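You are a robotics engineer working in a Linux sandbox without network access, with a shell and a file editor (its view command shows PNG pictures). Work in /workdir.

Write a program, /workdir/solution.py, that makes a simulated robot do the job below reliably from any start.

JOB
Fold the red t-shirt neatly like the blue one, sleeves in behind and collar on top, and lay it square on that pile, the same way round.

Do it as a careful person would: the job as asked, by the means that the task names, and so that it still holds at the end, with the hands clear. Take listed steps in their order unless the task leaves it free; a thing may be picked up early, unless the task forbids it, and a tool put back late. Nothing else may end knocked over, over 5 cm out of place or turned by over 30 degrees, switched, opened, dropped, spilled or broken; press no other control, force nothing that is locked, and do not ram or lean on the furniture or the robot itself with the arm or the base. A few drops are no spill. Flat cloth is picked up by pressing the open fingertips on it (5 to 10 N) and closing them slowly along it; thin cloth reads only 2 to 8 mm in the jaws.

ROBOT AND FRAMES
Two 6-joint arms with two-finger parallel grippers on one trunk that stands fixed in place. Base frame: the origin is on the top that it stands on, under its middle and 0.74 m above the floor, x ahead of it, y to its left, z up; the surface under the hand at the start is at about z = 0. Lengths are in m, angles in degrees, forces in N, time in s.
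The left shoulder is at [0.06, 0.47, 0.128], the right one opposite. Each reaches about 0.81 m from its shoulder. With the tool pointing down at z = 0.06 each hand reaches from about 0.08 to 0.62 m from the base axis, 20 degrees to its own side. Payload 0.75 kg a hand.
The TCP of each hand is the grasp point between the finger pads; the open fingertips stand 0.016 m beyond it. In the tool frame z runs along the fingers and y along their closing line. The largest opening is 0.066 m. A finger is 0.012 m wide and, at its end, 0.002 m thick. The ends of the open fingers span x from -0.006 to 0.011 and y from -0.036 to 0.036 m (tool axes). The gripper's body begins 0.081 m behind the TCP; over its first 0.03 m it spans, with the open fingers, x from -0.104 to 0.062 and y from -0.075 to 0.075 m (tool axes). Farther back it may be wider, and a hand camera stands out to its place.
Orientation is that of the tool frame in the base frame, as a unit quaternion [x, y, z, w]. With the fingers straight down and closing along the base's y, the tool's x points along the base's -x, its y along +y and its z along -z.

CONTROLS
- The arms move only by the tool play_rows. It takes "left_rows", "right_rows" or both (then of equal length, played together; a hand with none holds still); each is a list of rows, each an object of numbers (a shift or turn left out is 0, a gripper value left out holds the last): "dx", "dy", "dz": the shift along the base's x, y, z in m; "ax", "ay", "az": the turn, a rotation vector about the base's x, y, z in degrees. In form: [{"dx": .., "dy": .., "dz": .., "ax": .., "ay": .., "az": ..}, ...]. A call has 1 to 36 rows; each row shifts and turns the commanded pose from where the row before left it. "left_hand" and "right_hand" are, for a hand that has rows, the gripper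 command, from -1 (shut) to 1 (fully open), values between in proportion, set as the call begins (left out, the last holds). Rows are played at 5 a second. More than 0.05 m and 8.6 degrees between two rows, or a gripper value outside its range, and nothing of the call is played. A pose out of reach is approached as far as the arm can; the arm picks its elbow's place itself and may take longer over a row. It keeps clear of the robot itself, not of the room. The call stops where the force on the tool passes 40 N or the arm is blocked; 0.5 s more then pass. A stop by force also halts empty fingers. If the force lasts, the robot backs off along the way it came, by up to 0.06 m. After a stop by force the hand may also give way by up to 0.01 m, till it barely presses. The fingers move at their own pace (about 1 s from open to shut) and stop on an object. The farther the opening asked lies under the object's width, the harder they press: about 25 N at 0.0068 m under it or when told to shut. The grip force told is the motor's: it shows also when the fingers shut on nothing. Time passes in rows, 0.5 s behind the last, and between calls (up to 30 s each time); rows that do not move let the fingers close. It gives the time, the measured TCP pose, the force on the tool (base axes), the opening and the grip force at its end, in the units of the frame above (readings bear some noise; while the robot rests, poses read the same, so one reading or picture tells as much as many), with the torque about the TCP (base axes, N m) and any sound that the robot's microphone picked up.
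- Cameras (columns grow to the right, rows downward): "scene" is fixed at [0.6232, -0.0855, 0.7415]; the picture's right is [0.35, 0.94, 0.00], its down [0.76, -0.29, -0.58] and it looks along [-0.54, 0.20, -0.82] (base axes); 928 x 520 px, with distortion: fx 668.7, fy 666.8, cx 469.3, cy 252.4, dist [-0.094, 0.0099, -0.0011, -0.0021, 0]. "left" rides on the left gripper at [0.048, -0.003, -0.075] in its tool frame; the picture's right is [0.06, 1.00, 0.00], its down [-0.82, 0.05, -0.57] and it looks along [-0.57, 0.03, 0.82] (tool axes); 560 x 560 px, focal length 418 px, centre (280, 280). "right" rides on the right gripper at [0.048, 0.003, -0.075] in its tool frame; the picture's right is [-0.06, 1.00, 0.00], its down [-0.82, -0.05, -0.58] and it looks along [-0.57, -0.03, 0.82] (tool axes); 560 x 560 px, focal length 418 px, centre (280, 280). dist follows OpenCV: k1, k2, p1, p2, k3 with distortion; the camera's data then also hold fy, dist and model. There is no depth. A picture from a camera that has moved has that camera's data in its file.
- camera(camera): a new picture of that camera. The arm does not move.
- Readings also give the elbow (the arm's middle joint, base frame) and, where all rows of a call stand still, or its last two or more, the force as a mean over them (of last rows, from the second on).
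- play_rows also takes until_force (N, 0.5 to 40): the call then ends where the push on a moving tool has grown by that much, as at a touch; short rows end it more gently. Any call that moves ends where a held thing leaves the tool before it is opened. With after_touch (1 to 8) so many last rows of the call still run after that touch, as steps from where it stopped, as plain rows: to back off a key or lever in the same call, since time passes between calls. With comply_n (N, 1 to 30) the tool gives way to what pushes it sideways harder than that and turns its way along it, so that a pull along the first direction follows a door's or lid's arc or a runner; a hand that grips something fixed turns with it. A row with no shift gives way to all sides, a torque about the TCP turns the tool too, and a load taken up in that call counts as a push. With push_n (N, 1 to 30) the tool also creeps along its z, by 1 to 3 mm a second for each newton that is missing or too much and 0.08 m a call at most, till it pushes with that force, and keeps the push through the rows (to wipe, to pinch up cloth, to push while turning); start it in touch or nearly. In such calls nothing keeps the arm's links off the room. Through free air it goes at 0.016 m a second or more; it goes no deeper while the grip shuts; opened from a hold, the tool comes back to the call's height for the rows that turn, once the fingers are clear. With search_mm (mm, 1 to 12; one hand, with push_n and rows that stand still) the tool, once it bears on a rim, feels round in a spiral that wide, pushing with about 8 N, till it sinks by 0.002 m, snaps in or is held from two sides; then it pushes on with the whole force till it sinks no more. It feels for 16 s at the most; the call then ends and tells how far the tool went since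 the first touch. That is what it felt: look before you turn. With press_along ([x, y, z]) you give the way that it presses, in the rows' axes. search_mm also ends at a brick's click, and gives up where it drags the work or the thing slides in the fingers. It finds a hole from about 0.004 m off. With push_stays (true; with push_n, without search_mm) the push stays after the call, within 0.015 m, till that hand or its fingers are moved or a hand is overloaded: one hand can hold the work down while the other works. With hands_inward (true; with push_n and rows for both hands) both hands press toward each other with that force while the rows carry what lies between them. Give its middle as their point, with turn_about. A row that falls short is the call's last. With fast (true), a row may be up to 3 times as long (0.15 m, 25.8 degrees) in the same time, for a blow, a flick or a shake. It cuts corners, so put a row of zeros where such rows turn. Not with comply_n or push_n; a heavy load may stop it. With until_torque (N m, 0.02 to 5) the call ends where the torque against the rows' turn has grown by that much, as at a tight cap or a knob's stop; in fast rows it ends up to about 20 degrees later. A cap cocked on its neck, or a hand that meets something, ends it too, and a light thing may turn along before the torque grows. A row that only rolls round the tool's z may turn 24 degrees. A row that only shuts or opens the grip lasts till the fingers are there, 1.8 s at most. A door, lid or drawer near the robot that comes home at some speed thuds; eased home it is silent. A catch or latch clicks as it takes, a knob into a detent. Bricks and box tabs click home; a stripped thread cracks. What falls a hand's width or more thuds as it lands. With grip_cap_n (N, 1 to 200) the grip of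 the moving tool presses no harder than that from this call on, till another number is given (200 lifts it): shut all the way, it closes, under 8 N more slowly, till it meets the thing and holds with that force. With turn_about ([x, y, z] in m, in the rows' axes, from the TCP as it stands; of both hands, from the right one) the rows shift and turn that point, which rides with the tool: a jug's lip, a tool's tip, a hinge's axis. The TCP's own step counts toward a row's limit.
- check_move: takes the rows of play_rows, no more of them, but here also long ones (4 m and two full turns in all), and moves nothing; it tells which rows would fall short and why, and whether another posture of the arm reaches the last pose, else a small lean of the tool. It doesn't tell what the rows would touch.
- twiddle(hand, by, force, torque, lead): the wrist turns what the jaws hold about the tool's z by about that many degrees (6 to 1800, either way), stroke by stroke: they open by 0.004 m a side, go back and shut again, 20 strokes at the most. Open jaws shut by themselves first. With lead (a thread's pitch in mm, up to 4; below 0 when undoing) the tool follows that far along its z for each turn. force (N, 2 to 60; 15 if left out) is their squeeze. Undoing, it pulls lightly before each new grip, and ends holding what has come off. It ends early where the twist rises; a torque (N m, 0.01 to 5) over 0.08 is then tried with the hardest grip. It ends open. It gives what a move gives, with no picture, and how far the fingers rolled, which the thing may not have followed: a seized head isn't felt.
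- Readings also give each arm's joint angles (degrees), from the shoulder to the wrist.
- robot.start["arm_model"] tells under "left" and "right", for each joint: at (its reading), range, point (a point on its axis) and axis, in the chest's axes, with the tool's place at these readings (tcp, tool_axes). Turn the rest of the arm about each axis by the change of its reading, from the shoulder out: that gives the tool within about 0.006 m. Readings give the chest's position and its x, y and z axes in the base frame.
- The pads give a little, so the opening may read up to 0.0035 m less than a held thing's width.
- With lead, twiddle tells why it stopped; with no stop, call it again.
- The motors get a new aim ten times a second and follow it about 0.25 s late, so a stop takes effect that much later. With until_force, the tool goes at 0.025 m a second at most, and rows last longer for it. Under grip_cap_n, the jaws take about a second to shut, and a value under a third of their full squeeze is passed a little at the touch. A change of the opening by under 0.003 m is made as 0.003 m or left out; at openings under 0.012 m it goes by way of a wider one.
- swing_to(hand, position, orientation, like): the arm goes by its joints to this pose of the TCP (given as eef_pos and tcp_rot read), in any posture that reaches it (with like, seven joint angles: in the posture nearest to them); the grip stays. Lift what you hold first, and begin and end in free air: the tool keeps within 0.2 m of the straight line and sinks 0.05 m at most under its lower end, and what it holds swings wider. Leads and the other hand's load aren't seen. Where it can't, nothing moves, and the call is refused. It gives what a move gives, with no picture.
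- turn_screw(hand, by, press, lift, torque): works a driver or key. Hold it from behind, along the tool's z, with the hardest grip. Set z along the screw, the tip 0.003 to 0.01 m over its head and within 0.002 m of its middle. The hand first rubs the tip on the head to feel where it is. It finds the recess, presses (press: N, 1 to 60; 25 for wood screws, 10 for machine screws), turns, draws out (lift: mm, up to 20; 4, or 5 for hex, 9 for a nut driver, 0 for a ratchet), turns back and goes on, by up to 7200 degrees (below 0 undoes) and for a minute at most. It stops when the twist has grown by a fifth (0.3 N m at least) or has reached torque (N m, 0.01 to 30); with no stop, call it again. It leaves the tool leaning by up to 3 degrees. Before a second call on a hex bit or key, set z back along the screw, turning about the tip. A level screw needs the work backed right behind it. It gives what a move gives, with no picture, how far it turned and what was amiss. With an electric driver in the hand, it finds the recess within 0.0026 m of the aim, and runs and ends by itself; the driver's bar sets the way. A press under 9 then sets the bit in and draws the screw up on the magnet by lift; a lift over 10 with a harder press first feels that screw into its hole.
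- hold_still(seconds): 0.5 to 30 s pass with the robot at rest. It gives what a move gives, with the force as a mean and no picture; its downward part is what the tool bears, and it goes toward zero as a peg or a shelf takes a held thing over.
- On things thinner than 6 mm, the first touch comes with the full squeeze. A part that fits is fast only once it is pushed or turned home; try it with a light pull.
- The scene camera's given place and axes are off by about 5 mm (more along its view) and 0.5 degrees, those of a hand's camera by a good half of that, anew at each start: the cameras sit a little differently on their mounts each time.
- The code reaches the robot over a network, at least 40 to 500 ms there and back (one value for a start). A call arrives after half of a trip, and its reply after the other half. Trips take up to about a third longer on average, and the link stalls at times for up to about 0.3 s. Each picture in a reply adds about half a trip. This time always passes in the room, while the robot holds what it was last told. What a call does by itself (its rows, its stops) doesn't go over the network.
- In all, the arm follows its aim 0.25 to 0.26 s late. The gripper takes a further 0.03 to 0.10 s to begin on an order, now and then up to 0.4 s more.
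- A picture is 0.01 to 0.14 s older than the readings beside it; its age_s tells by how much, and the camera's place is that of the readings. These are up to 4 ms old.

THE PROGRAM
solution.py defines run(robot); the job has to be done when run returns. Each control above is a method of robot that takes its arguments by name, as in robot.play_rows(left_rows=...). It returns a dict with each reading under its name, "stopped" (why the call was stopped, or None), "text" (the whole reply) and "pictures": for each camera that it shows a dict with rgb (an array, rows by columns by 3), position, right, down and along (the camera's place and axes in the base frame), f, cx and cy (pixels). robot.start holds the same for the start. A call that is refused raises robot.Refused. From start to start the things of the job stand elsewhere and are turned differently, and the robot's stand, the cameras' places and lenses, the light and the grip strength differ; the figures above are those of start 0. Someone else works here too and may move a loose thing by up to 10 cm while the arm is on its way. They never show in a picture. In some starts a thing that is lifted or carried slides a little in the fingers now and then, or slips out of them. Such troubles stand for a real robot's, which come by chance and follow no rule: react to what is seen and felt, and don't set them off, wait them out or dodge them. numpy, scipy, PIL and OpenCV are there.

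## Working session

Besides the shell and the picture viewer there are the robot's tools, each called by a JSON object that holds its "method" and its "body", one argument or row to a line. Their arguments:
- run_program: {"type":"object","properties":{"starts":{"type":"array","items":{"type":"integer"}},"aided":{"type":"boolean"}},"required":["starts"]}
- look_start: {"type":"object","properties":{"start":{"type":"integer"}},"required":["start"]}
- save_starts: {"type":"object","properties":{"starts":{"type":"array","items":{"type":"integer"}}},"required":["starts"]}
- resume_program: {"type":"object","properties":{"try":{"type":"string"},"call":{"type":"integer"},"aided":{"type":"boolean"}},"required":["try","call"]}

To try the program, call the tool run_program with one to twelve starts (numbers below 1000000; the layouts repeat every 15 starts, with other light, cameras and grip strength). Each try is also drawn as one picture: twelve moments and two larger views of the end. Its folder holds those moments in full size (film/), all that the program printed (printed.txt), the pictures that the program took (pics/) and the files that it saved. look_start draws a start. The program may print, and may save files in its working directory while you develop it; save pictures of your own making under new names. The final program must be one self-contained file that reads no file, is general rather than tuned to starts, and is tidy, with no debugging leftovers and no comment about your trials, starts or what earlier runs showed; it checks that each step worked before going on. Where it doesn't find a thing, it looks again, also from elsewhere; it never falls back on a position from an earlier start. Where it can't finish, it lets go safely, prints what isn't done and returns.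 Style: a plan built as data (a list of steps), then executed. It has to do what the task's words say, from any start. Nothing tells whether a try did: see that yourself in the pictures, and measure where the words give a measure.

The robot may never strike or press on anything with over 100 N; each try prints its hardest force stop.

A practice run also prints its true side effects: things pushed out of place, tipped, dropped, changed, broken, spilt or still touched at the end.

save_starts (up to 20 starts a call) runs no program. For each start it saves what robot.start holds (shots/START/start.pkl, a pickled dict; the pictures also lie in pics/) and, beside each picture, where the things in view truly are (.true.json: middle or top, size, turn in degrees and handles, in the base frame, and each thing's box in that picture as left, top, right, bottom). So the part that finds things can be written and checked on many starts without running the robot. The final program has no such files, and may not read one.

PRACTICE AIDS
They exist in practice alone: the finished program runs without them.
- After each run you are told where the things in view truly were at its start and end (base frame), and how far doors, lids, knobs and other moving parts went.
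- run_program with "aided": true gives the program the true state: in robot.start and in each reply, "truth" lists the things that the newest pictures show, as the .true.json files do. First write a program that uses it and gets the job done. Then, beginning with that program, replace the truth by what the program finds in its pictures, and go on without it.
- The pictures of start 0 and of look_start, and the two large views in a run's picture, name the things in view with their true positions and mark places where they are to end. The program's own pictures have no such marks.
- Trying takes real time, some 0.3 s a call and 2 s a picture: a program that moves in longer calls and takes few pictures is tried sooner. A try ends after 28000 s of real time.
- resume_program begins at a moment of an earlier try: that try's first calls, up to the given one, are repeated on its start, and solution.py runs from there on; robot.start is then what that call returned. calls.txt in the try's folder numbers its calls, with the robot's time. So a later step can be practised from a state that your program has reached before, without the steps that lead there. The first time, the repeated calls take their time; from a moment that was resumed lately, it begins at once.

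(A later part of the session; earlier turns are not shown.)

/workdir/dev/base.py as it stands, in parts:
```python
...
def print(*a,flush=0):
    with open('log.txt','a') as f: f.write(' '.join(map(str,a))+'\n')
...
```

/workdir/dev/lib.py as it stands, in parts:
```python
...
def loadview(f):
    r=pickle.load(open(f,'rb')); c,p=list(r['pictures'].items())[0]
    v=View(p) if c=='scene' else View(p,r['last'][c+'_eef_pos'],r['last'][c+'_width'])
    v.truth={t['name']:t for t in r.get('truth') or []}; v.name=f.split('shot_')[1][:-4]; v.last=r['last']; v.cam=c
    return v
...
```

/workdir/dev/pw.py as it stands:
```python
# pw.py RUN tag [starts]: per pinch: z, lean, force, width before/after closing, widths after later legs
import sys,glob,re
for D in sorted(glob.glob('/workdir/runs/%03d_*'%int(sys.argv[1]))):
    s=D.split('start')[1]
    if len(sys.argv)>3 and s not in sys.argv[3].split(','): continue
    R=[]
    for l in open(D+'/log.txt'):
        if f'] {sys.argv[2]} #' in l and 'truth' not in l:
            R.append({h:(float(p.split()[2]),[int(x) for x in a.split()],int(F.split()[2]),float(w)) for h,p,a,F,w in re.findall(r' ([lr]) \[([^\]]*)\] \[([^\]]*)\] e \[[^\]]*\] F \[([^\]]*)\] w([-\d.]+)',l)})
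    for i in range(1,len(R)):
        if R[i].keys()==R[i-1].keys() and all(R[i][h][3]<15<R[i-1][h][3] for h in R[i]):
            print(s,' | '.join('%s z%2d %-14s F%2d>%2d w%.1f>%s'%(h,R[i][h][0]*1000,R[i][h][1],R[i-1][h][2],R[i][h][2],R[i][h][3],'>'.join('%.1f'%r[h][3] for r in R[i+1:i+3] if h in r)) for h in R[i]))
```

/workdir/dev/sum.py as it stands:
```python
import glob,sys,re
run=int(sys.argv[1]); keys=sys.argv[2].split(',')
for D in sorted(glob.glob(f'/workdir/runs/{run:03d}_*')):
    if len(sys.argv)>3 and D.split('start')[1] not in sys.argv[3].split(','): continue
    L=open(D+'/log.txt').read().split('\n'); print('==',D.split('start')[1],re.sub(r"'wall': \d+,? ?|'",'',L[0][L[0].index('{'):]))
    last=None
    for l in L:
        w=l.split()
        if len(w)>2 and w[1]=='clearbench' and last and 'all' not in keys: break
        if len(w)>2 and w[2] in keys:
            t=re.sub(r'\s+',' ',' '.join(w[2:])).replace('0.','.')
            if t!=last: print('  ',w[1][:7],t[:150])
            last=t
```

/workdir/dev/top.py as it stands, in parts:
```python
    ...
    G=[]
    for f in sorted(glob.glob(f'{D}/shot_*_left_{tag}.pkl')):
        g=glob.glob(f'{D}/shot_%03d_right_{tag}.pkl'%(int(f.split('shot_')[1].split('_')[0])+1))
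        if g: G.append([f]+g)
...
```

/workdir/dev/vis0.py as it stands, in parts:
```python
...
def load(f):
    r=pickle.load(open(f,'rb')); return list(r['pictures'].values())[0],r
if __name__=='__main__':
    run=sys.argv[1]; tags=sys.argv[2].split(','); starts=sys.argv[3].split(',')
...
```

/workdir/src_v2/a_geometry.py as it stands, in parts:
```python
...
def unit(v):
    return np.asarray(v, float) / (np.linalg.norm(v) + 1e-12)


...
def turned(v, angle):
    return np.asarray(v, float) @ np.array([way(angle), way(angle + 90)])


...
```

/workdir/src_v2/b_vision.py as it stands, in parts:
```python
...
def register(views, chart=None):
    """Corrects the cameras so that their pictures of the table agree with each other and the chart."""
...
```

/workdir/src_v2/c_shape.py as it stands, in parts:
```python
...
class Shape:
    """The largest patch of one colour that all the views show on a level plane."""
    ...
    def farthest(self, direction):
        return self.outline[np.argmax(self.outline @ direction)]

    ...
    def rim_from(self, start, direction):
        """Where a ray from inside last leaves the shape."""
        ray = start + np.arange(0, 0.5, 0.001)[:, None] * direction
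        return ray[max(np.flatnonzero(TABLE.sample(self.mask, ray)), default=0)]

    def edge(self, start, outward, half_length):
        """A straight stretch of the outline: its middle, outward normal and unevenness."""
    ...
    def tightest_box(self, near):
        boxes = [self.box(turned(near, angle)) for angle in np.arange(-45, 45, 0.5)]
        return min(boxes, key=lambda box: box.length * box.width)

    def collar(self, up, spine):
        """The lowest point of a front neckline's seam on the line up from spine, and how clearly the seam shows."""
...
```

View /workdir/pics/m.png

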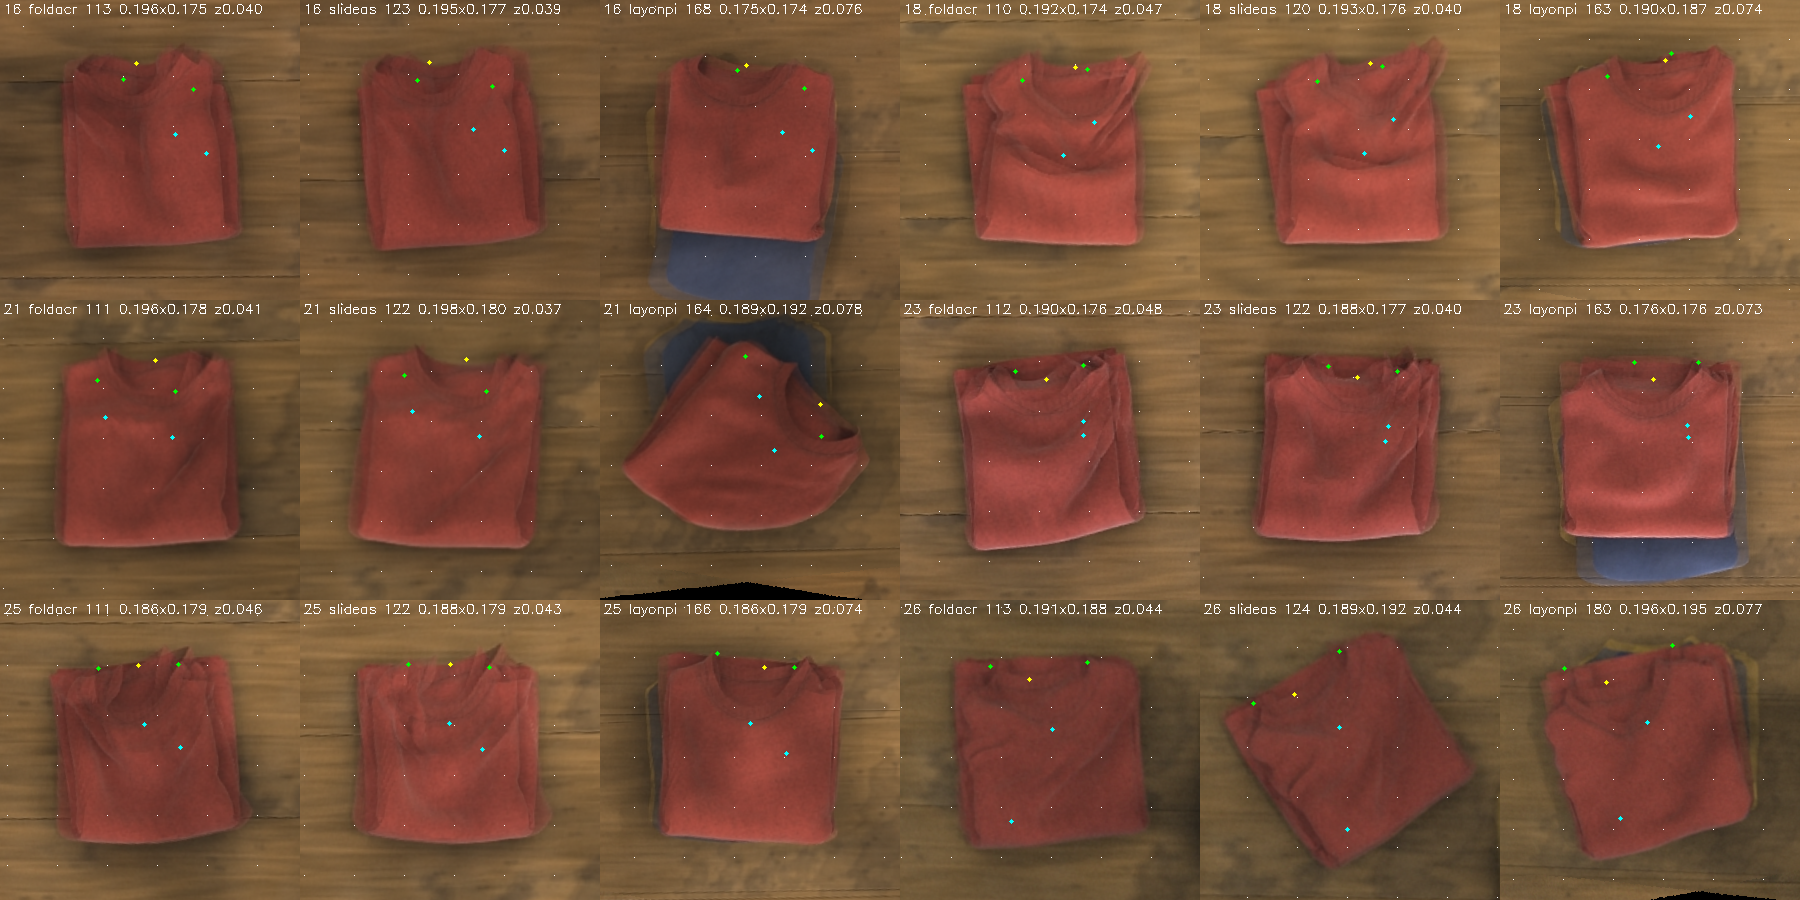

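```bash
cd /workdir/dev; cat lib.py; python3 - <<'E'
import pickle,glob,numpy as np
f=sorted(glob.glob('/workdir/runs/013_start25/shot_*right_layonpile.pkl'))[-1]
d=pickle.load(open(f,'rb'))
for t in d['truth']: print(t)
E
cat ../runs/013_start25/printed.txt | head -20
```

```text
import glob,pickle,sys,time,json
for _f in sorted(glob.glob('/workdir/src/*.py')): exec(compile(open(_f).read(),_f,'exec'))
np.set_printoptions(precision=3,suppress=True,linewidth=170)
def loadview(f):
    r=pickle.load(open(f,'rb')); c,p=list(r['pictures'].items())[0]
    v=View(p) if c=='scene' else View(p,r['last'][c+'_eef_pos'],r['last'][c+'_width'])
    v.truth={t['name']:t for t in r.get('truth') or []}; v.name=f.split('shot_')[1][:-4]; v.last=r['last']; v.cam=c
    return v
def startviews(s):
    S=pickle.load(open(f'/workdir/shots/{s}/start.pkl','rb'))
    return {c:View(p) if c=='scene' else View(p,S[c+'_eef_pos'],S[c+'_width']) for c,p in S['pictures'].items()}
def show(ims,cols,labels=None,flip=True,scale=1):
    o=[]
    for k,i in enumerate(ims):
        i=np.clip(i,0,255).astype(np.uint8)
        if i.ndim==2: i=np.dstack([i]*3)
        i=np.ascontiguousarray(i[::-1,::-1] if flip else i)
        if scale!=1: i=cv2.resize(i,None,fx=scale,fy=scale,interpolation=cv2.INTER_AREA if scale<1 else cv2.INTER_CUBIC)
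        if labels: cv2.putText(i,labels[k],(3,13),0,.45,(255,255,255),1)
        o.append(i)
    while len(o)%cols: o.append(o[0]*0)
    cv2.imwrite('/workdir/pics/m.png',np.vstack([np.hstack(o[i:i+cols]) for i in range(0,len(o),cols)])[...,::-1])
def dot(im,g,xy,col=(0,255,0),r=2):
    p=(np.array(xy)[:2]-g.low)/g.cell; cv2.circle(im,(int(round(p[1])),int(round(p[0]))),r,col,-1)
def note(*a): pass
{'name': 'red merino t-shirt', 'centre': [0.303, -0.121, 0.053], 'corners': [[0.222, -0.2, 0.052], [0.388, -0.217, 0.045], [0.407, -0.035, 0.037], [0.227, -0.031, 0.062]], 'top_z': 0.074, 'own_corners': [[0.404, -0.083, 0.05], [0.39, -0.16, 0.05], [0.334, -0.116, 0.046], [0.304, -0.152, 0.06]], 'lies_open': 0.28, 'neck': [0.39, -0.13, 0.048]}
return_pile the pile is not in its place
return_pile no hand gets behind the pile
Stopped, as no hand gets behind the pile. Not done: slide the pile back to its place.
```

```bash
cd /workdir; python3 dev/sum.py 13 front,side1,laid,home,SETBACK | cut -c1-140 | grep -v "^==.*XXX" | sed 's/patience: 0, lax: 1, peek: 1//'
```

```text
== 15 {}
   layflat front .655 skew -.013 length .388 (.041 .026)
   foldfir side1 [ .219 -.04 ] [-1. .] .011 left .215 half .082 taper -.067
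   layonpi laid [-. .005] 4.764 (.198 .204) collar -.001 .702
   returnp home [ .006 -.008] -1.718
== 16 {, high: 0.03, float: 0.006, op1: 0.056}
   layflat front .775 skew -.012 length .382 (.037 .031)
   foldfir side1 [ .213 -.092] [-1. -.017] .005 left .225 half .082 taper .017
   layonpi laid [ .002 -.003] -5.711 (.184 .178) collar .017 .774
   layonpi SETBACK the pile is not under the shirt
== 17 {, high: 0.1, deep3: 0.024, op3: 0.052, float: 0.006}
   layflat front .722 skew .007 length .391 (.034 .038)
   foldfir side1 [ .206 -.076] [-1. -.017] .005 left .234 half .090 taper -.017
   layonpi laid [-.007 -.001] -5.711 (.194 .188) collar -.011 .698
   returnp home [.008 . ] -1.884
== 18 {, wipe: 0.04, wipeup: 0.004, wipestep: 0.02, op1: 0.044}
   layflat front .771 skew .000 length .387 (.041 .036)
   foldfir side1 [ .21 -.134] [-1. .008] .004 left .228 half .084 taper -.017
   layonpi laid [ .001 -.004] -1.909 (.189 .186) collar -.020 .744
   returnp home [-.002 -.002] 2.646
== 19 {, high: 0.03, deep3: 0.012, op3: 0.038, op1: 0.056, in1: 0.034, float: 0.008}
   layflat front .749 skew -.001 length .389 (.040 .045)
   foldfir side1 [ .207 -.03 ] [-1. .017] .005 left .234 half .089 taper -.017
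   layonpi laid [-.005 .005] -.955 (.178 .178) collar -.017 .702
   returnp home [.011 .005] 5.546
== 21 {, high: 0.1, inset3: 0.028, float: 0.006, op4: 0.05, deep: 0.016, gather: 0.026}
   layflat front .799 skew -.005 length .385 (.035 .031)
   foldfir side1 [.214 .03 ] [-1. .] .003 left .225 half .083 taper -.033
   layonpi laid [-.03 .001] -1.909 (.191 .239) collar .004 .236
   returnp home [-.032 .054] .000
   returnp SETBACK the pile is not in its place
   returnp home [-.012 .003] 1.909
== 22 {, deep3: 0.024, op3: 0.052, inset3: 0.028, wipe: 0.04, wipeup: 0.004, wipestep: 0.02, float: 0.008}
   layflat front .759 skew -.014 length .381 (.033 .027)
   foldfir side1 [ .218 -.125] [-1. .] .004 left .221 half .076 taper -.067
   layonpi laid [-.004 -.009] -5.711 (.191 .183) collar .001 .748
   returnp home [-.02 .027] -6.252
   returnp SETBACK the pile is not in its place
   returnp home [-.021 .011] -8.136
   returnp SETBACK the pile is not in its place
   returnp SETBACK no hand gets behind the pile
== 23 {, high: 0.03, op4: 0.05, deep: 0.016, gather: 0.026, op1: 0.044, in1: 0.034}
   layflat front .820 skew .004 length .390 (.033 .036)
   foldfir side1 [ .21 -.06] [-1. -.008] .004 left .231 half .084 taper -.033
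   layonpi laid [-.005 -. ] -.955 (.178 .177) collar .006 .752
   returnp home [ .004 -.001] -5.700
== 25 {, deep3: 0.012, op3: 0.038, inset: 0.016, float: 0.006}
   layflat front .831 skew .001 length .384 (.038 .031)
   foldfir side1 [ .218 -.044] [-1. .017] .003 left .234 half .092 taper .050
   layonpi laid [ . -.005] -1.909 (.191 .181) collar .002 .777
   returnp home [-.018 -. ] -4.405
   returnp SETBACK the pile is not in its place
   returnp SETBACK no hand gets behind the pile
== 26 {, inset: 0.016, arch: 0.9, float: 0.006}
   layflat front .711 skew -.006 length .387 (.039 .030)
   foldfir side1 [.221 .103] [-1. -.017] .003 left .240 half .099 taper -.017
   slideas SETBACK the shirt is in the pile's way
   layonpi laid [-.015 .01 ] 13.134 (.208 .203) collar .025 .450
   returnp home [-.017 -.028] -6.679
   returnp SETBACK the pile is not in its place
   returnp home [-.016 -.011] -3.994
   returnp SETBACK the pile is not in its place
   returnp home [-.011 -.01 ] .443
== 27 {, high: 0.1, arch: 0.9, wipe: 0.04, wipeup: 0.004, wipestep: 0.02}
   layflat front .663 skew -.013 length .383 (.073 .027)
   layflat SETBACK the shirt lies askew
   layflat front .733 skew -.017 length .382 (.049 .028)
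   foldfir SETBACK the shirt lies askew
== 29 {, deep3: 0.008, op3: 0.05, high: 0.045, op1: 0.056}
   layflat front .622 skew -.007 length .384 (.036 .032)
   foldfir side1 [ .214 -.031] [-1. .] .003 left .222 half .077 taper -.033
   layonpi laid [-. -.015] -1.909 (.190 .192) collar -.004 .594
   returnp home [-.008 .005] -7.553
```

```bash
cd /workdir; grep -h SETBACK runs/00[89]*/log.txt runs/01*/log.txt | awk '{$1="";print}' | cut -c1-80 | sort | uniq -c | sort -rn; grep -l "slipped\|been moved" runs/*/log.txt; python3 dev/pw.py 13 foldacross; python3 dev/pw.py 13 foldsecondside;  python3 dev/pw.py 13 layonpile
```

```text
    483  spread SETBACK the place is out of reach
     85  spread SETBACK the hem does not lie straight
     15  returnpile SETBACK the pile is not in its place
      7  foldacross SETBACK the folded shirt is not as wide as the pile
      4  layflat SETBACK the shirt lies askew
      4  fetchpile SETBACK the pile is not within reach
      3  spread SETBACK a hand did not get where it was sent
      2  returnpile SETBACK no hand gets behind the pile
      2  layflat SETBACK the hem does not lie straight
      2  layflat SETBACK the front of the collar does not show
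      2  foldfirstside SETBACK a pinch caught no cloth
      1  spread SETBACK the cloth slipped out
      1  slideaside SETBACK the shirt is in the pile's way
      1  layonpile SETBACK the pile is not under the shirt
      1  layonpile SETBACK the folded shirt is not as wide as the pile
      1  layonpile SETBACK the collar is not in the middle
      1  layonpile SETBACK a pinch caught no cloth
      1  foldsecondside SETBACK the folded shirt is not as wide as the pile
      1  foldsecondside SETBACK a pinch caught no cloth
      1  foldfirstside SETBACK the shirt lies askew
      1  foldfirstside SETBACK the first side fold is crooked
      1  foldacross SETBACK there is no room for both hands
      1  foldacross SETBACK a hand did not get where it was sent
runs/009_start13/log.txt
runs/011_start25/log.txt
15 l z 4 [-93, -1, -25] F 8> 9 w3.8>3.6>3.6 | r z 9 [88, 2, 25]    F 8> 8 w4.9>4.7>4.9
16 l z 9 [-86, 3, -28]  F 7> 6 w4.4>4.3>4.3 | r z 8 [95, -2, 28]   F 7> 5 w3.6>3.6>3.6
17 l z10 [-89, 1, -28]  F 8> 9 w3.5>3.5>3.5 | r z 6 [92, 0, 28]    F 9> 7 w5.3>4.6>4.6
18 l z 8 [-89, 1, -28]  F 8> 7 w3.2>3.2>3.2 | r z 6 [92, 0, 28]    F 7> 8 w7.0>3.0>3.0
19 l z 6 [-88, 2, -28]  F 7> 7 w2.5>2.5>2.5 | r z 7 [92, 0, 31]    F 8> 7 w3.0>3.0>3.0
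21 l z 8 [-89, 1, -31]  F 9> 9 w4.8>4.5>4.5 | r z 5 [90, 0, 31]    F 9> 7 w3.6>3.3>3.3
22 l z 9 [-91, 0, -34]  F 8> 8 w4.0>3.7>3.9 | r z 3 [89, 1, 28]    F 7> 5 w4.4>4.0>3.9
23 l z 8 [-86, 3, -28]  F 9> 8 w2.6>2.6>2.2 | r z 8 [94, -2, 28]   F 8> 7 w5.2>4.4>4.8
25 l z 7 [-84, 3, -27]  F 2> 1 w1.5>1.5>1.5 | r z 8 [97, -3, 28]   F 9> 8 w4.0>4.0>4.0
26 l z 3 [-90, 1, -25]  F 8> 8 w5.5>1.8>1.8 | r z 9 [90, 0, 25]    F 6> 6 w5.5>4.6>4.8
29 l z 8 [-93, -1, -31] F 7> 7 w1.2>1.2>1.2 | r z-1 [96, -3, 30]   F 7> 8 w3.4>3.1>3.1
15 l z 2 [-90, 1, -7]   F 8> 8 w2.5>2.5>2.5 | r z 4 [90, 0, 6]     F 8> 6 w3.4>3.4>3.4
16 l z 2 [-89, 1, -8]   F 9>11 w2.6>2.6>2.6 | r z 4 [91, 1, 7]     F 8> 8 w3.7>3.6>3.6
17 l z 3 [-90, 0, -7]   F 8> 9 w4.3>3.8>3.8 | r z 3 [91, 1, 7]     F 7> 7 w4.0>4.0>3.8
18 l z 3 [-91, 0, -7]   F 9> 9 w2.7>2.7>2.7 | r z 2 [90, 0, 6]     F 8> 8 w7.0>3.5>3.0
19 l z 1 [-91, 1, -7]   F11>11 w3.0>2.9>2.9 | r z 4 [89, 0, 6]     F 8> 7 w3.9>3.9>3.7
21 l z 2 [-91, 0, -7]   F10> 6 w4.2>4.2>3.9 | r z 3 [90, 0, 7]     F 8> 7 w3.0>3.0>3.0
22 l z 4 [-90, 1, -7]   F 9> 8 w2.9>2.9>2.7 | r z 0 [90, 0, 6]     F 8> 8 w6.5>4.1>4.0
23 l z 4 [-90, 0, -7]   F 8> 8 w2.2>2.2>2.2 | r z 2 [91, 1, 7]     F 9> 8 w4.4>4.4>4.4
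25 l z 1 [-91, 1, -7]   F 9> 7 w3.0>2.7>2.7 | r z 3 [90, 1, 7]     F 9>10 w6.0>3.5>3.5
26 l z 4 [-90, 1, -7]   F 9> 4 w2.2>2.2>2.2 | r z 4 [91, 0, 7]     F 9> 7 w2.6>2.4>2.4
29 l z 3 [-90, 0, -7]   F 8> 8 w2.5>2.5>2.5 | r z-3 [91, 1, 7]     F 7>10 w3.4>3.4>3.4
15 l z 7 [-90, 1, -25]  F 8> 7 w5.3>4.9>4.7 | r z14 [90, 1, 25]    F 9>10 w4.6>4.2>4.2
16 l z 8 [-86, 3, -28]  F 8> 8 w3.9>3.6>3.6 | r z 9 [94, -1, 28]   F 9> 8 w5.3>4.8>4.8
17 l z12 [-90, 0, -32]  F 8> 8 w4.6>4.5>4.5 | r z13 [91, 1, 31]    F10> 8 w6.1>5.4>5.4
18 l z10 [-90, 0, -31]  F 6> 7 w6.0>5.5>5.5 | r z 8 [90, 1, 31]    F 8> 8 w4.3>3.5>3.5
19 l z 6 [-92, 0, -28]  F 8> 7 w5.3>5.0>5.0 | r z13 [88, 2, 28]    F 8>10 w5.1>4.6>4.6
21 l z 7 [-88, 2, -31]  F 8> 8 w4.2>3.9>3.9 | r z 7 [92, 0, 31]    F 8> 8 w6.6>4.8>4.8
22 l z12 [-88, 2, -32]  F 7> 9 w6.8>6.2>6.2 | r z 6 [92, 0, 31]    F 9> 8 w7.8>6.9>6.9
23 l z13 [-88, 2, -28]  F 8> 9 w7.8>7.0>7.0 | r z 7 [92, 0, 28]    F 9> 9 w7.8>7.0>7.0
25 l z 0 [-92, 1, -25]  F 7> 5 w2.5>2.5>2.5 | r z 7 [88, 2, 22]    F10>10 w6.3>6.0>6.0
26 l z 7 [-69, 8, -18]  F 8> 8 w6.6>6.6>6.6 | r z14 [107, -7, 31]  F 6> 8 w3.5>3.3>3.3
29 l z10 [-88, 2, -31]  F 7> 6 w5.9>5.6>5.6 | r z 2 [92, 0, 31]    F 9> 8 w8.1>6.8>6.8
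```

```bash
cd /workdir; for s in 18 23; do grep -E "foldacross #" runs/013_start$s/log.txt | grep -v truth| cut -c18-190 | sed 's/  */ /g'; echo; done
```

```text
 #94 t157 l [ 0.139 -0.017 0.16 ] [-88 0 -26] e [-5 8 0] F [ 0 6 -2] w44.0 r [ 0.147 -0.151 0.166] [91 -1 27] e [ 0 -2 6] F [1 1 2] w44.0 
 #95 t159 l [ 0.145 -0.028 0.066] [-89 1 -28] e [ 1 -2 6] F [ 0 -1 2] w44.0 r [ 0.146 -0.148 0.061] [92 -1 27] e [-1 -1 1] F [1 0 3] w44.0 
 #98 t161 l [ 0.143 -0.025 0.011] [-89 1 -27] e [-1 1 1] F [ 0 -1 3] w44.0 r [ 0.148 -0.146 0.011] [92 -1 27] e [1 1 1] F [-1 0 1] w44.0 
 #99 t162 l [ 0.144 -0.028 0.008] [-89 1 -28] e [ 1 -3 -3] F [-2 0 8] w44.0 r [ 0.148 -0.144 0.006] [92 -1 27] e [ 1 2 -5] F [0 0 6] w44.0 
 #100 t163 l [ 0.144 -0.028 0.008] [-89 1 -28] e [0 0 0] F [0 1 8] w44.0 r [ 0.149 -0.144 0.005] [92 -1 28] e [0 1 0] F [-1 0 7] w44.0 
 #101 t169 l [ 0.146 -0.028 0.008] [-89 1 -28] e [ 2 -1 0] F [1 1 7] w3.2 r [ 0.153 -0.144 0.006] [92 0 28] e [ 4 -1 0] F [ 1 -1 8] w7.0 
 #103 t171 l [ 0.279 -0.018 0.117] [-88 0 -27] e [ -6 4 -14] F [-3 6 0] w3.2 r [ 0.281 -0.151 0.118] [92 -2 27] e [ -7 -6 -12] F [-4 -3 -1] w3.0 
 #105 t174 l [ 0.469 -0.02 0.02 ] [-89 -15 -40] e [-2 -3 4] F [ 1 -1 2] w3.2 r [ 0.473 -0.138 0.016] [ 91 -26 27] e [-1 2 0] F [-8 -4 2] w3.0 
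 #107 t175 l [ 0.469 -0.019 0.015] [-88 -15 -39] e [ 0 1 -5] F [ 2 -2 2] w20.3 r [ 0.473 -0.138 0.016] [ 91 -26 27] e [0 0 0] F [-2 -3 1] w20.0 
 #108 t177 l [ 0.52 -0.018 0.077] [-88 -6 -50] e [ 1 -1 -18] F [10 -8 -1] w20.3 r [ 0.524 -0.135 0.079] [ 91 -18 32] e [ 1 2 -16] F [ 0 0 -2] w20.0 
 #109 t181 l [0.284 0.108 0.493] [ 76 5 -70] e [17 -4 16] F [ 0 0 -3] w65.8 r [ 0.337 -0.151 0.483] [-82 3 57] e [12 4 11] F [ 0 0 -4] w65.5 

 #96 t201 l [0.142 0.046 0.167] [-85 1 -27] e [-7 5 7] F [ 0 -1 3] w44.0 r [ 0.154 -0.092 0.176] [94 -3 26] e [-3 -7 16] F [0 0 2] w44.4 
 #97 t202 l [0.148 0.041 0.061] [-87 2 -27] e [-2 1 1] F [-1 -1 0] w44.0 r [ 0.159 -0.084 0.061] [94 -2 27] e [1 0 1] F [1 1 2] w44.4 
 #100 t205 l [0.149 0.04 0.01 ] [-86 2 -27] e [0 0 0] F [ 0 -1 3] w44.0 r [ 0.157 -0.083 0.01 ] [94 -2 27] e [-1 1 0] F [1 1 1] w44.4 
 #101 t207 l [0.151 0.037 0.007] [-86 2 -28] e [ 2 -3 -2] F [0 2 7] w43.7 r [ 0.157 -0.081 0.008] [94 -2 28] e [ 0 2 -2] F [ 0 -1 8] w44.4 
 #102 t209 l [0.151 0.037 0.007] [-86 2 -28] e [0 0 0] F [-1 0 9] w43.7 r [ 0.157 -0.081 0.008] [94 -2 28] e [0 0 0] F [ 0 -2 8] w44.4 
 #103 t215 l [0.156 0.038 0.008] [-86 3 -28] e [5 0 1] F [1 2 8] w2.6 r [ 0.157 -0.081 0.008] [94 -2 28] e [0 1 0] F [1 0 7] w5.2 
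 #105 t218 l [0.277 0.054 0.113] [-86 1 -28] e [ -7 4 -12] F [-2 4 0] w2.6 r [ 0.287 -0.081 0.114] [94 -3 27] e [ -6 -6 -11] F [-4 -4 -1] w4.4 
 #107 t221 l [0.46 0.061 0.016] [-86 -23 -29] e [-1 -1 0] F [-7 4 2] w2.2 r [ 0.472 -0.057 0.02 ] [ 94 -23 29] e [2 5 4] F [0 0 2] w4.8 
 #109 t223 l [0.46 0.06 0.016] [-86 -23 -29] e [ 0 -1 0] F [-7 4 2] w20.4 r [ 0.471 -0.058 0.009] [ 93 -23 30] e [ 0 -1 -11] F [10 7 2] w19.6 
 #110 t225 l [0.51 0.063 0.077] [-85 -15 -37] e [ 0 -1 -19] F [ 8 -3 -2] w20.4 r [ 0.521 -0.054 0.076] [ 93 -12 40] e [ 0 0 -12] F [ 4 3 -2] w20.0 
 #111 t229 l [0.287 0.114 0.489] [ 79 4 -65] e [12 -3 14] F [ 1 1 -2] w65.9 r [ 0.319 -0.137 0.489] [-78 5 64] e [12 3 14] F [ 0 0 -3] w65.9 
```

```bash
cd /workdir/dev; cat > strips.py <<'E'
# strips.py RUN : per start, neck offset from the first fold edge and strip widths along its length
from lib import *
def pair(D,tag,k=0):
    G=[]
    for f in sorted(glob.glob(f'{D}/shot_*_left_{tag}.pkl')):
        g=glob.glob(f'{D}/shot_%03d_right_{tag}.pkl'%(int(f.split('shot_')[1].split('_')[0])+1))
        if g: G.append([f]+g)
    if not G: return None,None
    w=[loadview(f) for f in G[k]]; register(w); return w,w[-1].truth.get('red merino t-shirt')
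if __name__=='__main__':
  for D in sorted(glob.glob('/workdir/runs/%03d_*'%int(sys.argv[1]))):
    o=D.split('start')[1]
    for tag in sys.argv[2].split(','):
        w,T=pair(D,tag)
        if not w: continue
        S=Shape(w,'red',.008); C=np.array(T['corners'])[:,:2]; neck=np.array(T['neck'][:2])
        up=unit(neck-C.mean(0)); B=S.tightest_box(up); up=B.up; a=turned(up,90)
        R=[[ (S.rim_from(B.middle+up*t,a*s)-B.middle)@a for t in (-.16,-.08,0,.08,.14)] for s in (1,-1)]
        o+=' | %s L%s R%s W%s neck-truthmid %d'%(tag[:6],np.round(np.array(R[0])*1000).astype(int),np.round(np.array(R[1])*1000).astype(int),np.round(np.subtract(*R)*1000).astype(int),1000*((neck-C.mean(0))@a))
    print(o)
E
python3 strips.py 13 turnlengthwise; python3 top.py 6 320 .24 13:16,17,18,19,22,29:layflat@-1,foldfirstside,foldsecondside
```

```text
15 | turnle L[93 92 90 91 94] R[-96 -96 -85 -85 -79] W[189 188 175 176 173] neck-truthmid -1
16 | turnle L[68 83 81 81 84] R[-80 -84 -83 -79 -78] W[148 167 164 160 162] neck-truthmid 0
17 | turnle L[82 81 79 78 78] R[-81 -80 -81 -79 -81] W[163 161 160 157 159] neck-truthmid 11
18 | turnle L[81 78 80 77 77] R[-81 -79 -76 -78 -80] W[162 157 156 155 157] neck-truthmid 16
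19 | turnle L[80 82 80 79 77] R[-81 -81 -81 -80 -76] W[161 163 161 159 153] neck-truthmid 6
21 | turnle L[86 84 83 83 82] R[-79 -81 -78 -78 -85] W[165 165 161 161 167] neck-truthmid 0
22 | turnle L[82 73 77 78 77] R[-81 -76 -74 -75 -74] W[163 149 151 153 151] neck-truthmid 7
23 | turnle L[85 84 79 77 76] R[-83 -82 -83 -82 -86] W[168 166 162 159 162] neck-truthmid 4
25 | turnle L[81 83 84 80 77] R[-83 -83 -82 -84 -81] W[164 166 166 164 158] neck-truthmid -8
26 | turnle L[92 86 87 88 90] R[-93 -89 -86 -79 -89] W[185 175 173 167 179] neck-truthmid -9
27
29 | turnle L[84 69 73 78 82] R[-83 -76 -74 -70 -69] W[167 145 147 148 151] neck-truthmid 3
```

View /workdir/pics/m.png

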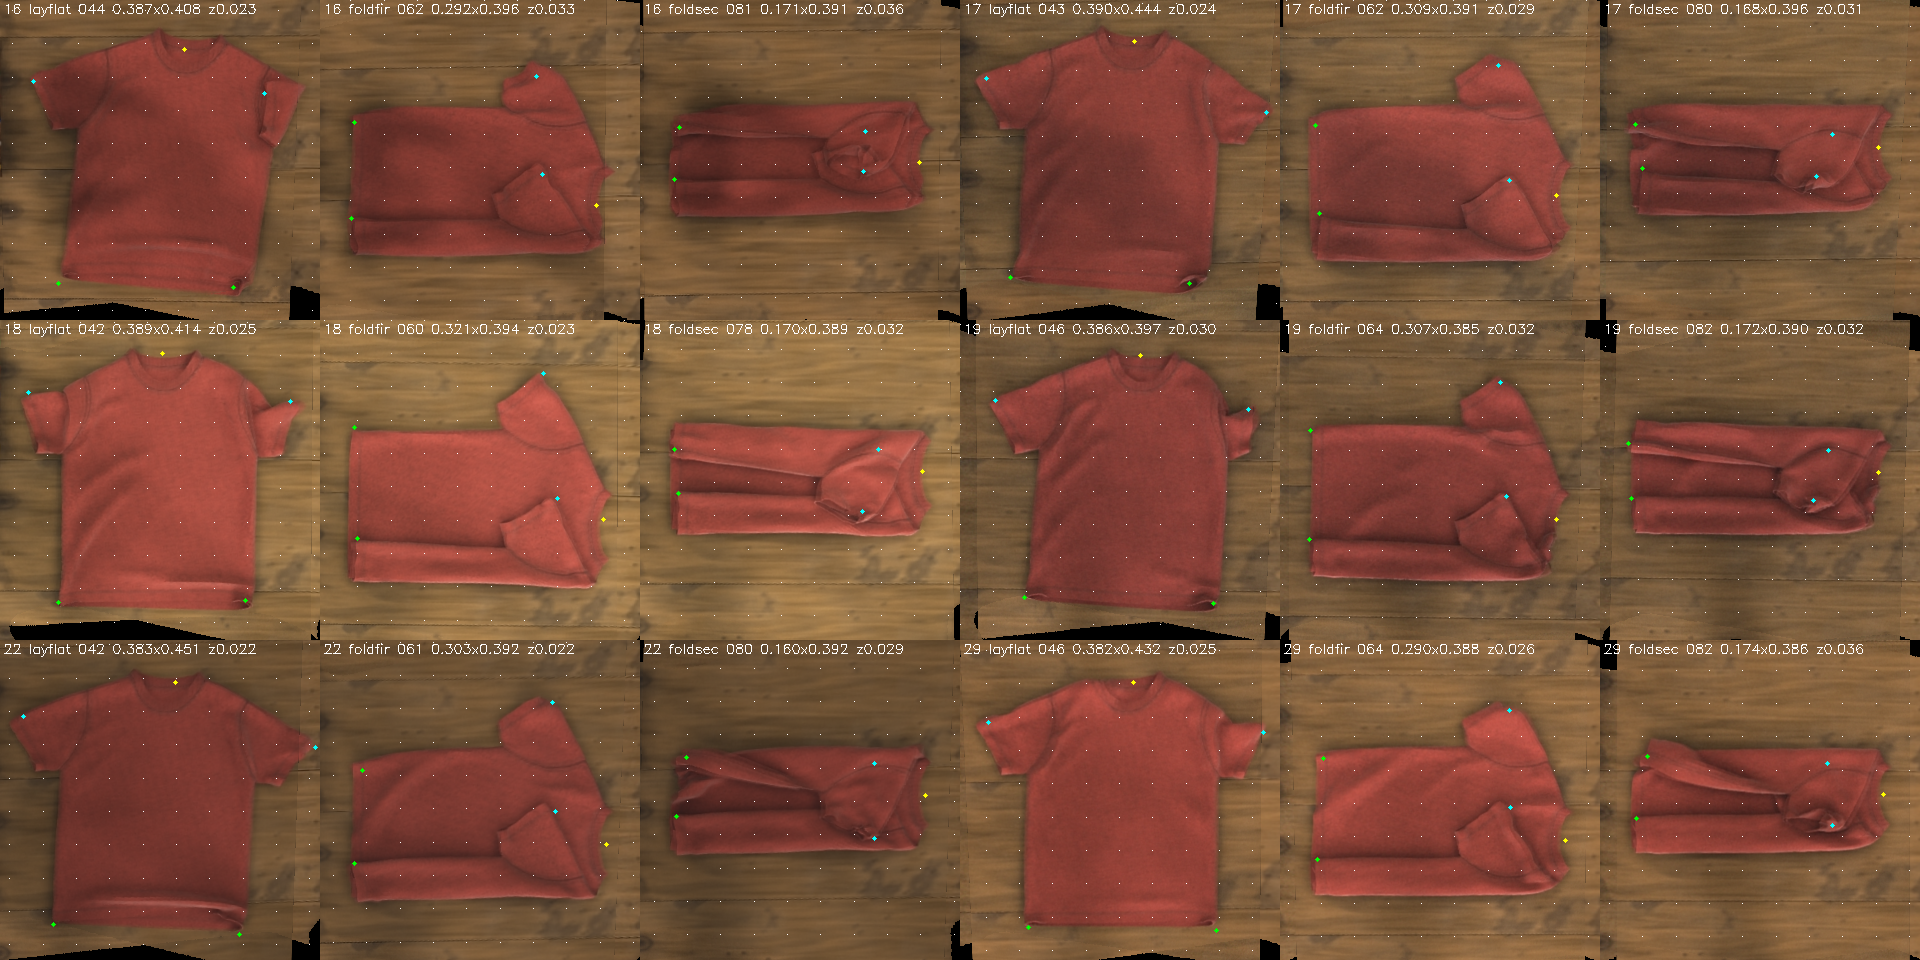

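```bash
cd /workdir/dev; cat > t1.py <<'E'
from strips import *
for D in sorted(glob.glob('/workdir/runs/01[23]_*')):
    w,T=pair(D,'layflat',-1)
    if not w or not T: continue
    S=Shape(w,'red',.005); neck=np.array(T['neck'][:2]); H=np.array(T['own_corners'])[:2,:2]
    up=X*np.sign(neck[0]-S.middle[0])
    m,down,_=S.edge(S.middle,-up,.09); up=-down; a=turned(up,90)
    sides=[S.edge(m+up*.08,s,.05)[0] for s in (a,-a)]; m=m+a*((np.mean(sides,0)-m)@a)
    c,cl=S.collar(up,m); h=[S.farthest(up+k*a) for k in (.3,-.3)]
    chest=np.mean([S.rim_from(m+up*.19,s) for s in (a,-a)],0)
    o='%s true %3d arc %3d horns %3d (sep %d) chest %3d hemerr %3d'%(D[-11:],*(1000*np.array([(neck-m)@a,(c-m)@a,(np.mean(h,0)-m)@a,(h[0]-h[1])@a,(chest-m)@a,(H.mean(0)-m)@a])))
    w,T=pair(D,'foldfirstside')
    if w:
        S=Shape(w,'red',.005); neck=np.array(T['neck'][:2]); e,out,_=S.edge(S.tightest_box(X).middle,-X,.12); u=turned(out,90); u*=np.sign(u@(neck-e))
        o+=' | neck-edge %3d horn-edge %3d'%(1000*(e-neck)@out,1000*(e-S.farthest(u-.3*out))@out)
    print(o)
E
python3 t1.py
```

```text
012_start15 true   1 arc  -2 horns  -1 (sep 96) chest  -3 hemerr   8 | neck-edge  89 horn-edge 128
012_start16 true   2 arc   0 horns  -1 (sep 98) chest   0 hemerr  15 | neck-edge  75 horn-edge 125
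012_start17 true  -2 arc  -1 horns  -2 (sep 93) chest   0 hemerr  16 | neck-edge  86 horn-edge 132
012_start18 true   1 arc   0 horns   0 (sep 96) chest   0 hemerr   4 | neck-edge  90 horn-edge 138
012_start19 true   4 arc  -4 horns  -5 (sep 94) chest  -1 hemerr   7 | neck-edge  96 horn-edge 135
012_start21 true -11 arc  -9 horns  -9 (sep 91) chest   0 hemerr   9 | neck-edge  80 horn-edge 120
012_start22 true -27 arc -15 horns -17 (sep 95) chest  -4 hemerr   5 | neck-edge  86 horn-edge 133
012_start23 true  -7 arc   2 horns   0 (sep 94) chest   1 hemerr   1 | neck-edge  94 horn-edge 141
012_start25 true -10 arc  -4 horns  -6 (sep 93) chest   0 hemerr   8 | neck-edge  74 horn-edge 118
012_start26 true  14 arc   6 horns   2 (sep 97) chest   2 hemerr   3 | neck-edge  75 horn-edge 128
012_start27 true   0 arc  -5 horns  -3 (sep 99) chest   0 hemerr   3 | neck-edge  83 horn-edge 127
012_start29 true -18 arc  -9 horns -13 (sep 95) chest  -2 hemerr   0 | neck-edge  85 horn-edge 131
013_start15 true   9 arc -11 horns -11 (sep 84) chest   0 hemerr   4 | neck-edge  84 horn-edge 128
013_start16 true  -6 arc  -9 horns -11 (sep 96) chest  -3 hemerr  19 | neck-edge  68 horn-edge 120
013_start17 true  -1 arc   2 horns   0 (sep 98) chest   1 hemerr  18 | neck-edge  95 horn-edge 142
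013_start18 true   1 arc  -1 horns  -3 (sep 98) chest   0 hemerr   7 | neck-edge  99 horn-edge 138
013_start19 true   0 arc  -3 horns  -5 (sep 94) chest   0 hemerr   6 | neck-edge  92 horn-edge 134
013_start21 true -12 arc  -7 horns  -7 (sep 92) chest   0 hemerr   3 | neck-edge  83 horn-edge 129
013_start22 true -22 arc  -8 horns -10 (sep 98) chest  -1 hemerr   4 | neck-edge  77 horn-edge 129
013_start23 true  -5 arc   1 horns   0 (sep 92) chest   0 hemerr   0 | neck-edge  88 horn-edge 136
013_start25 true  -1 arc   5 horns   4 (sep 94) chest   1 hemerr   6 | neck-edge  82 horn-edge 124
013_start26 true   2 arc  -3 horns  -7 (sep 96) chest  -3 hemerr  -5 | neck-edge  87 horn-edge 138
013_start27 true  -2 arc  -9 horns  -8 (sep 93) chest  -5 hemerr   3
013_start29 true -18 arc  -9 horns   4 (sep 123) chest  -1 hemerr  -2 | neck-edge  83 horn-edge 126
```

```bash
cd /workdir; grep -c "spread SETBACK the place" runs/01*/log.txt | grep -v ":0"; grep -c "spread SETBACK the hem" runs/01*/log.txt | grep -v ":0"
```

```text
runs/011_start23/log.txt:483
runs/011_start15/log.txt:12
runs/011_start16/log.txt:14
runs/011_start18/log.txt:8
runs/011_start19/log.txt:8
runs/011_start21/log.txt:7
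runs/011_start25/log.txt:12
runs/011_start26/log.txt:14
runs/011_start29/log.txt:10
```

```bash
cd /workdir/dev; python3 top.py 7 270 .27 11:15,16,19,26:spread@1_8 11:23:spread@1_8; grep -A3 -m1 "SETBACK the place" ../runs/011_start23/log.txt | cut -c1-200
```

```text
[1547] spread SETBACK the place is out of reach 
[1548] spread #153 t337 l [0.324 0.3   0.338] [ 0  8 -1] e [0 1 0] F [0 0 2] w65.5 r [ 0.362 -0.184  0.474] [-78  11  67] e [0 0 0] F [4 0 3] w65.5 
[1550] spread #154 t338 l [0.324 0.3   0.338] [ 0  8 -1] e [0 0 0] F [0 0 2] w65.5 r [ 0.361 -0.184  0.474] [-78  11  67] e [0 0 0] F [3 1 3] w65.5 
[1550] clearbench begin
```

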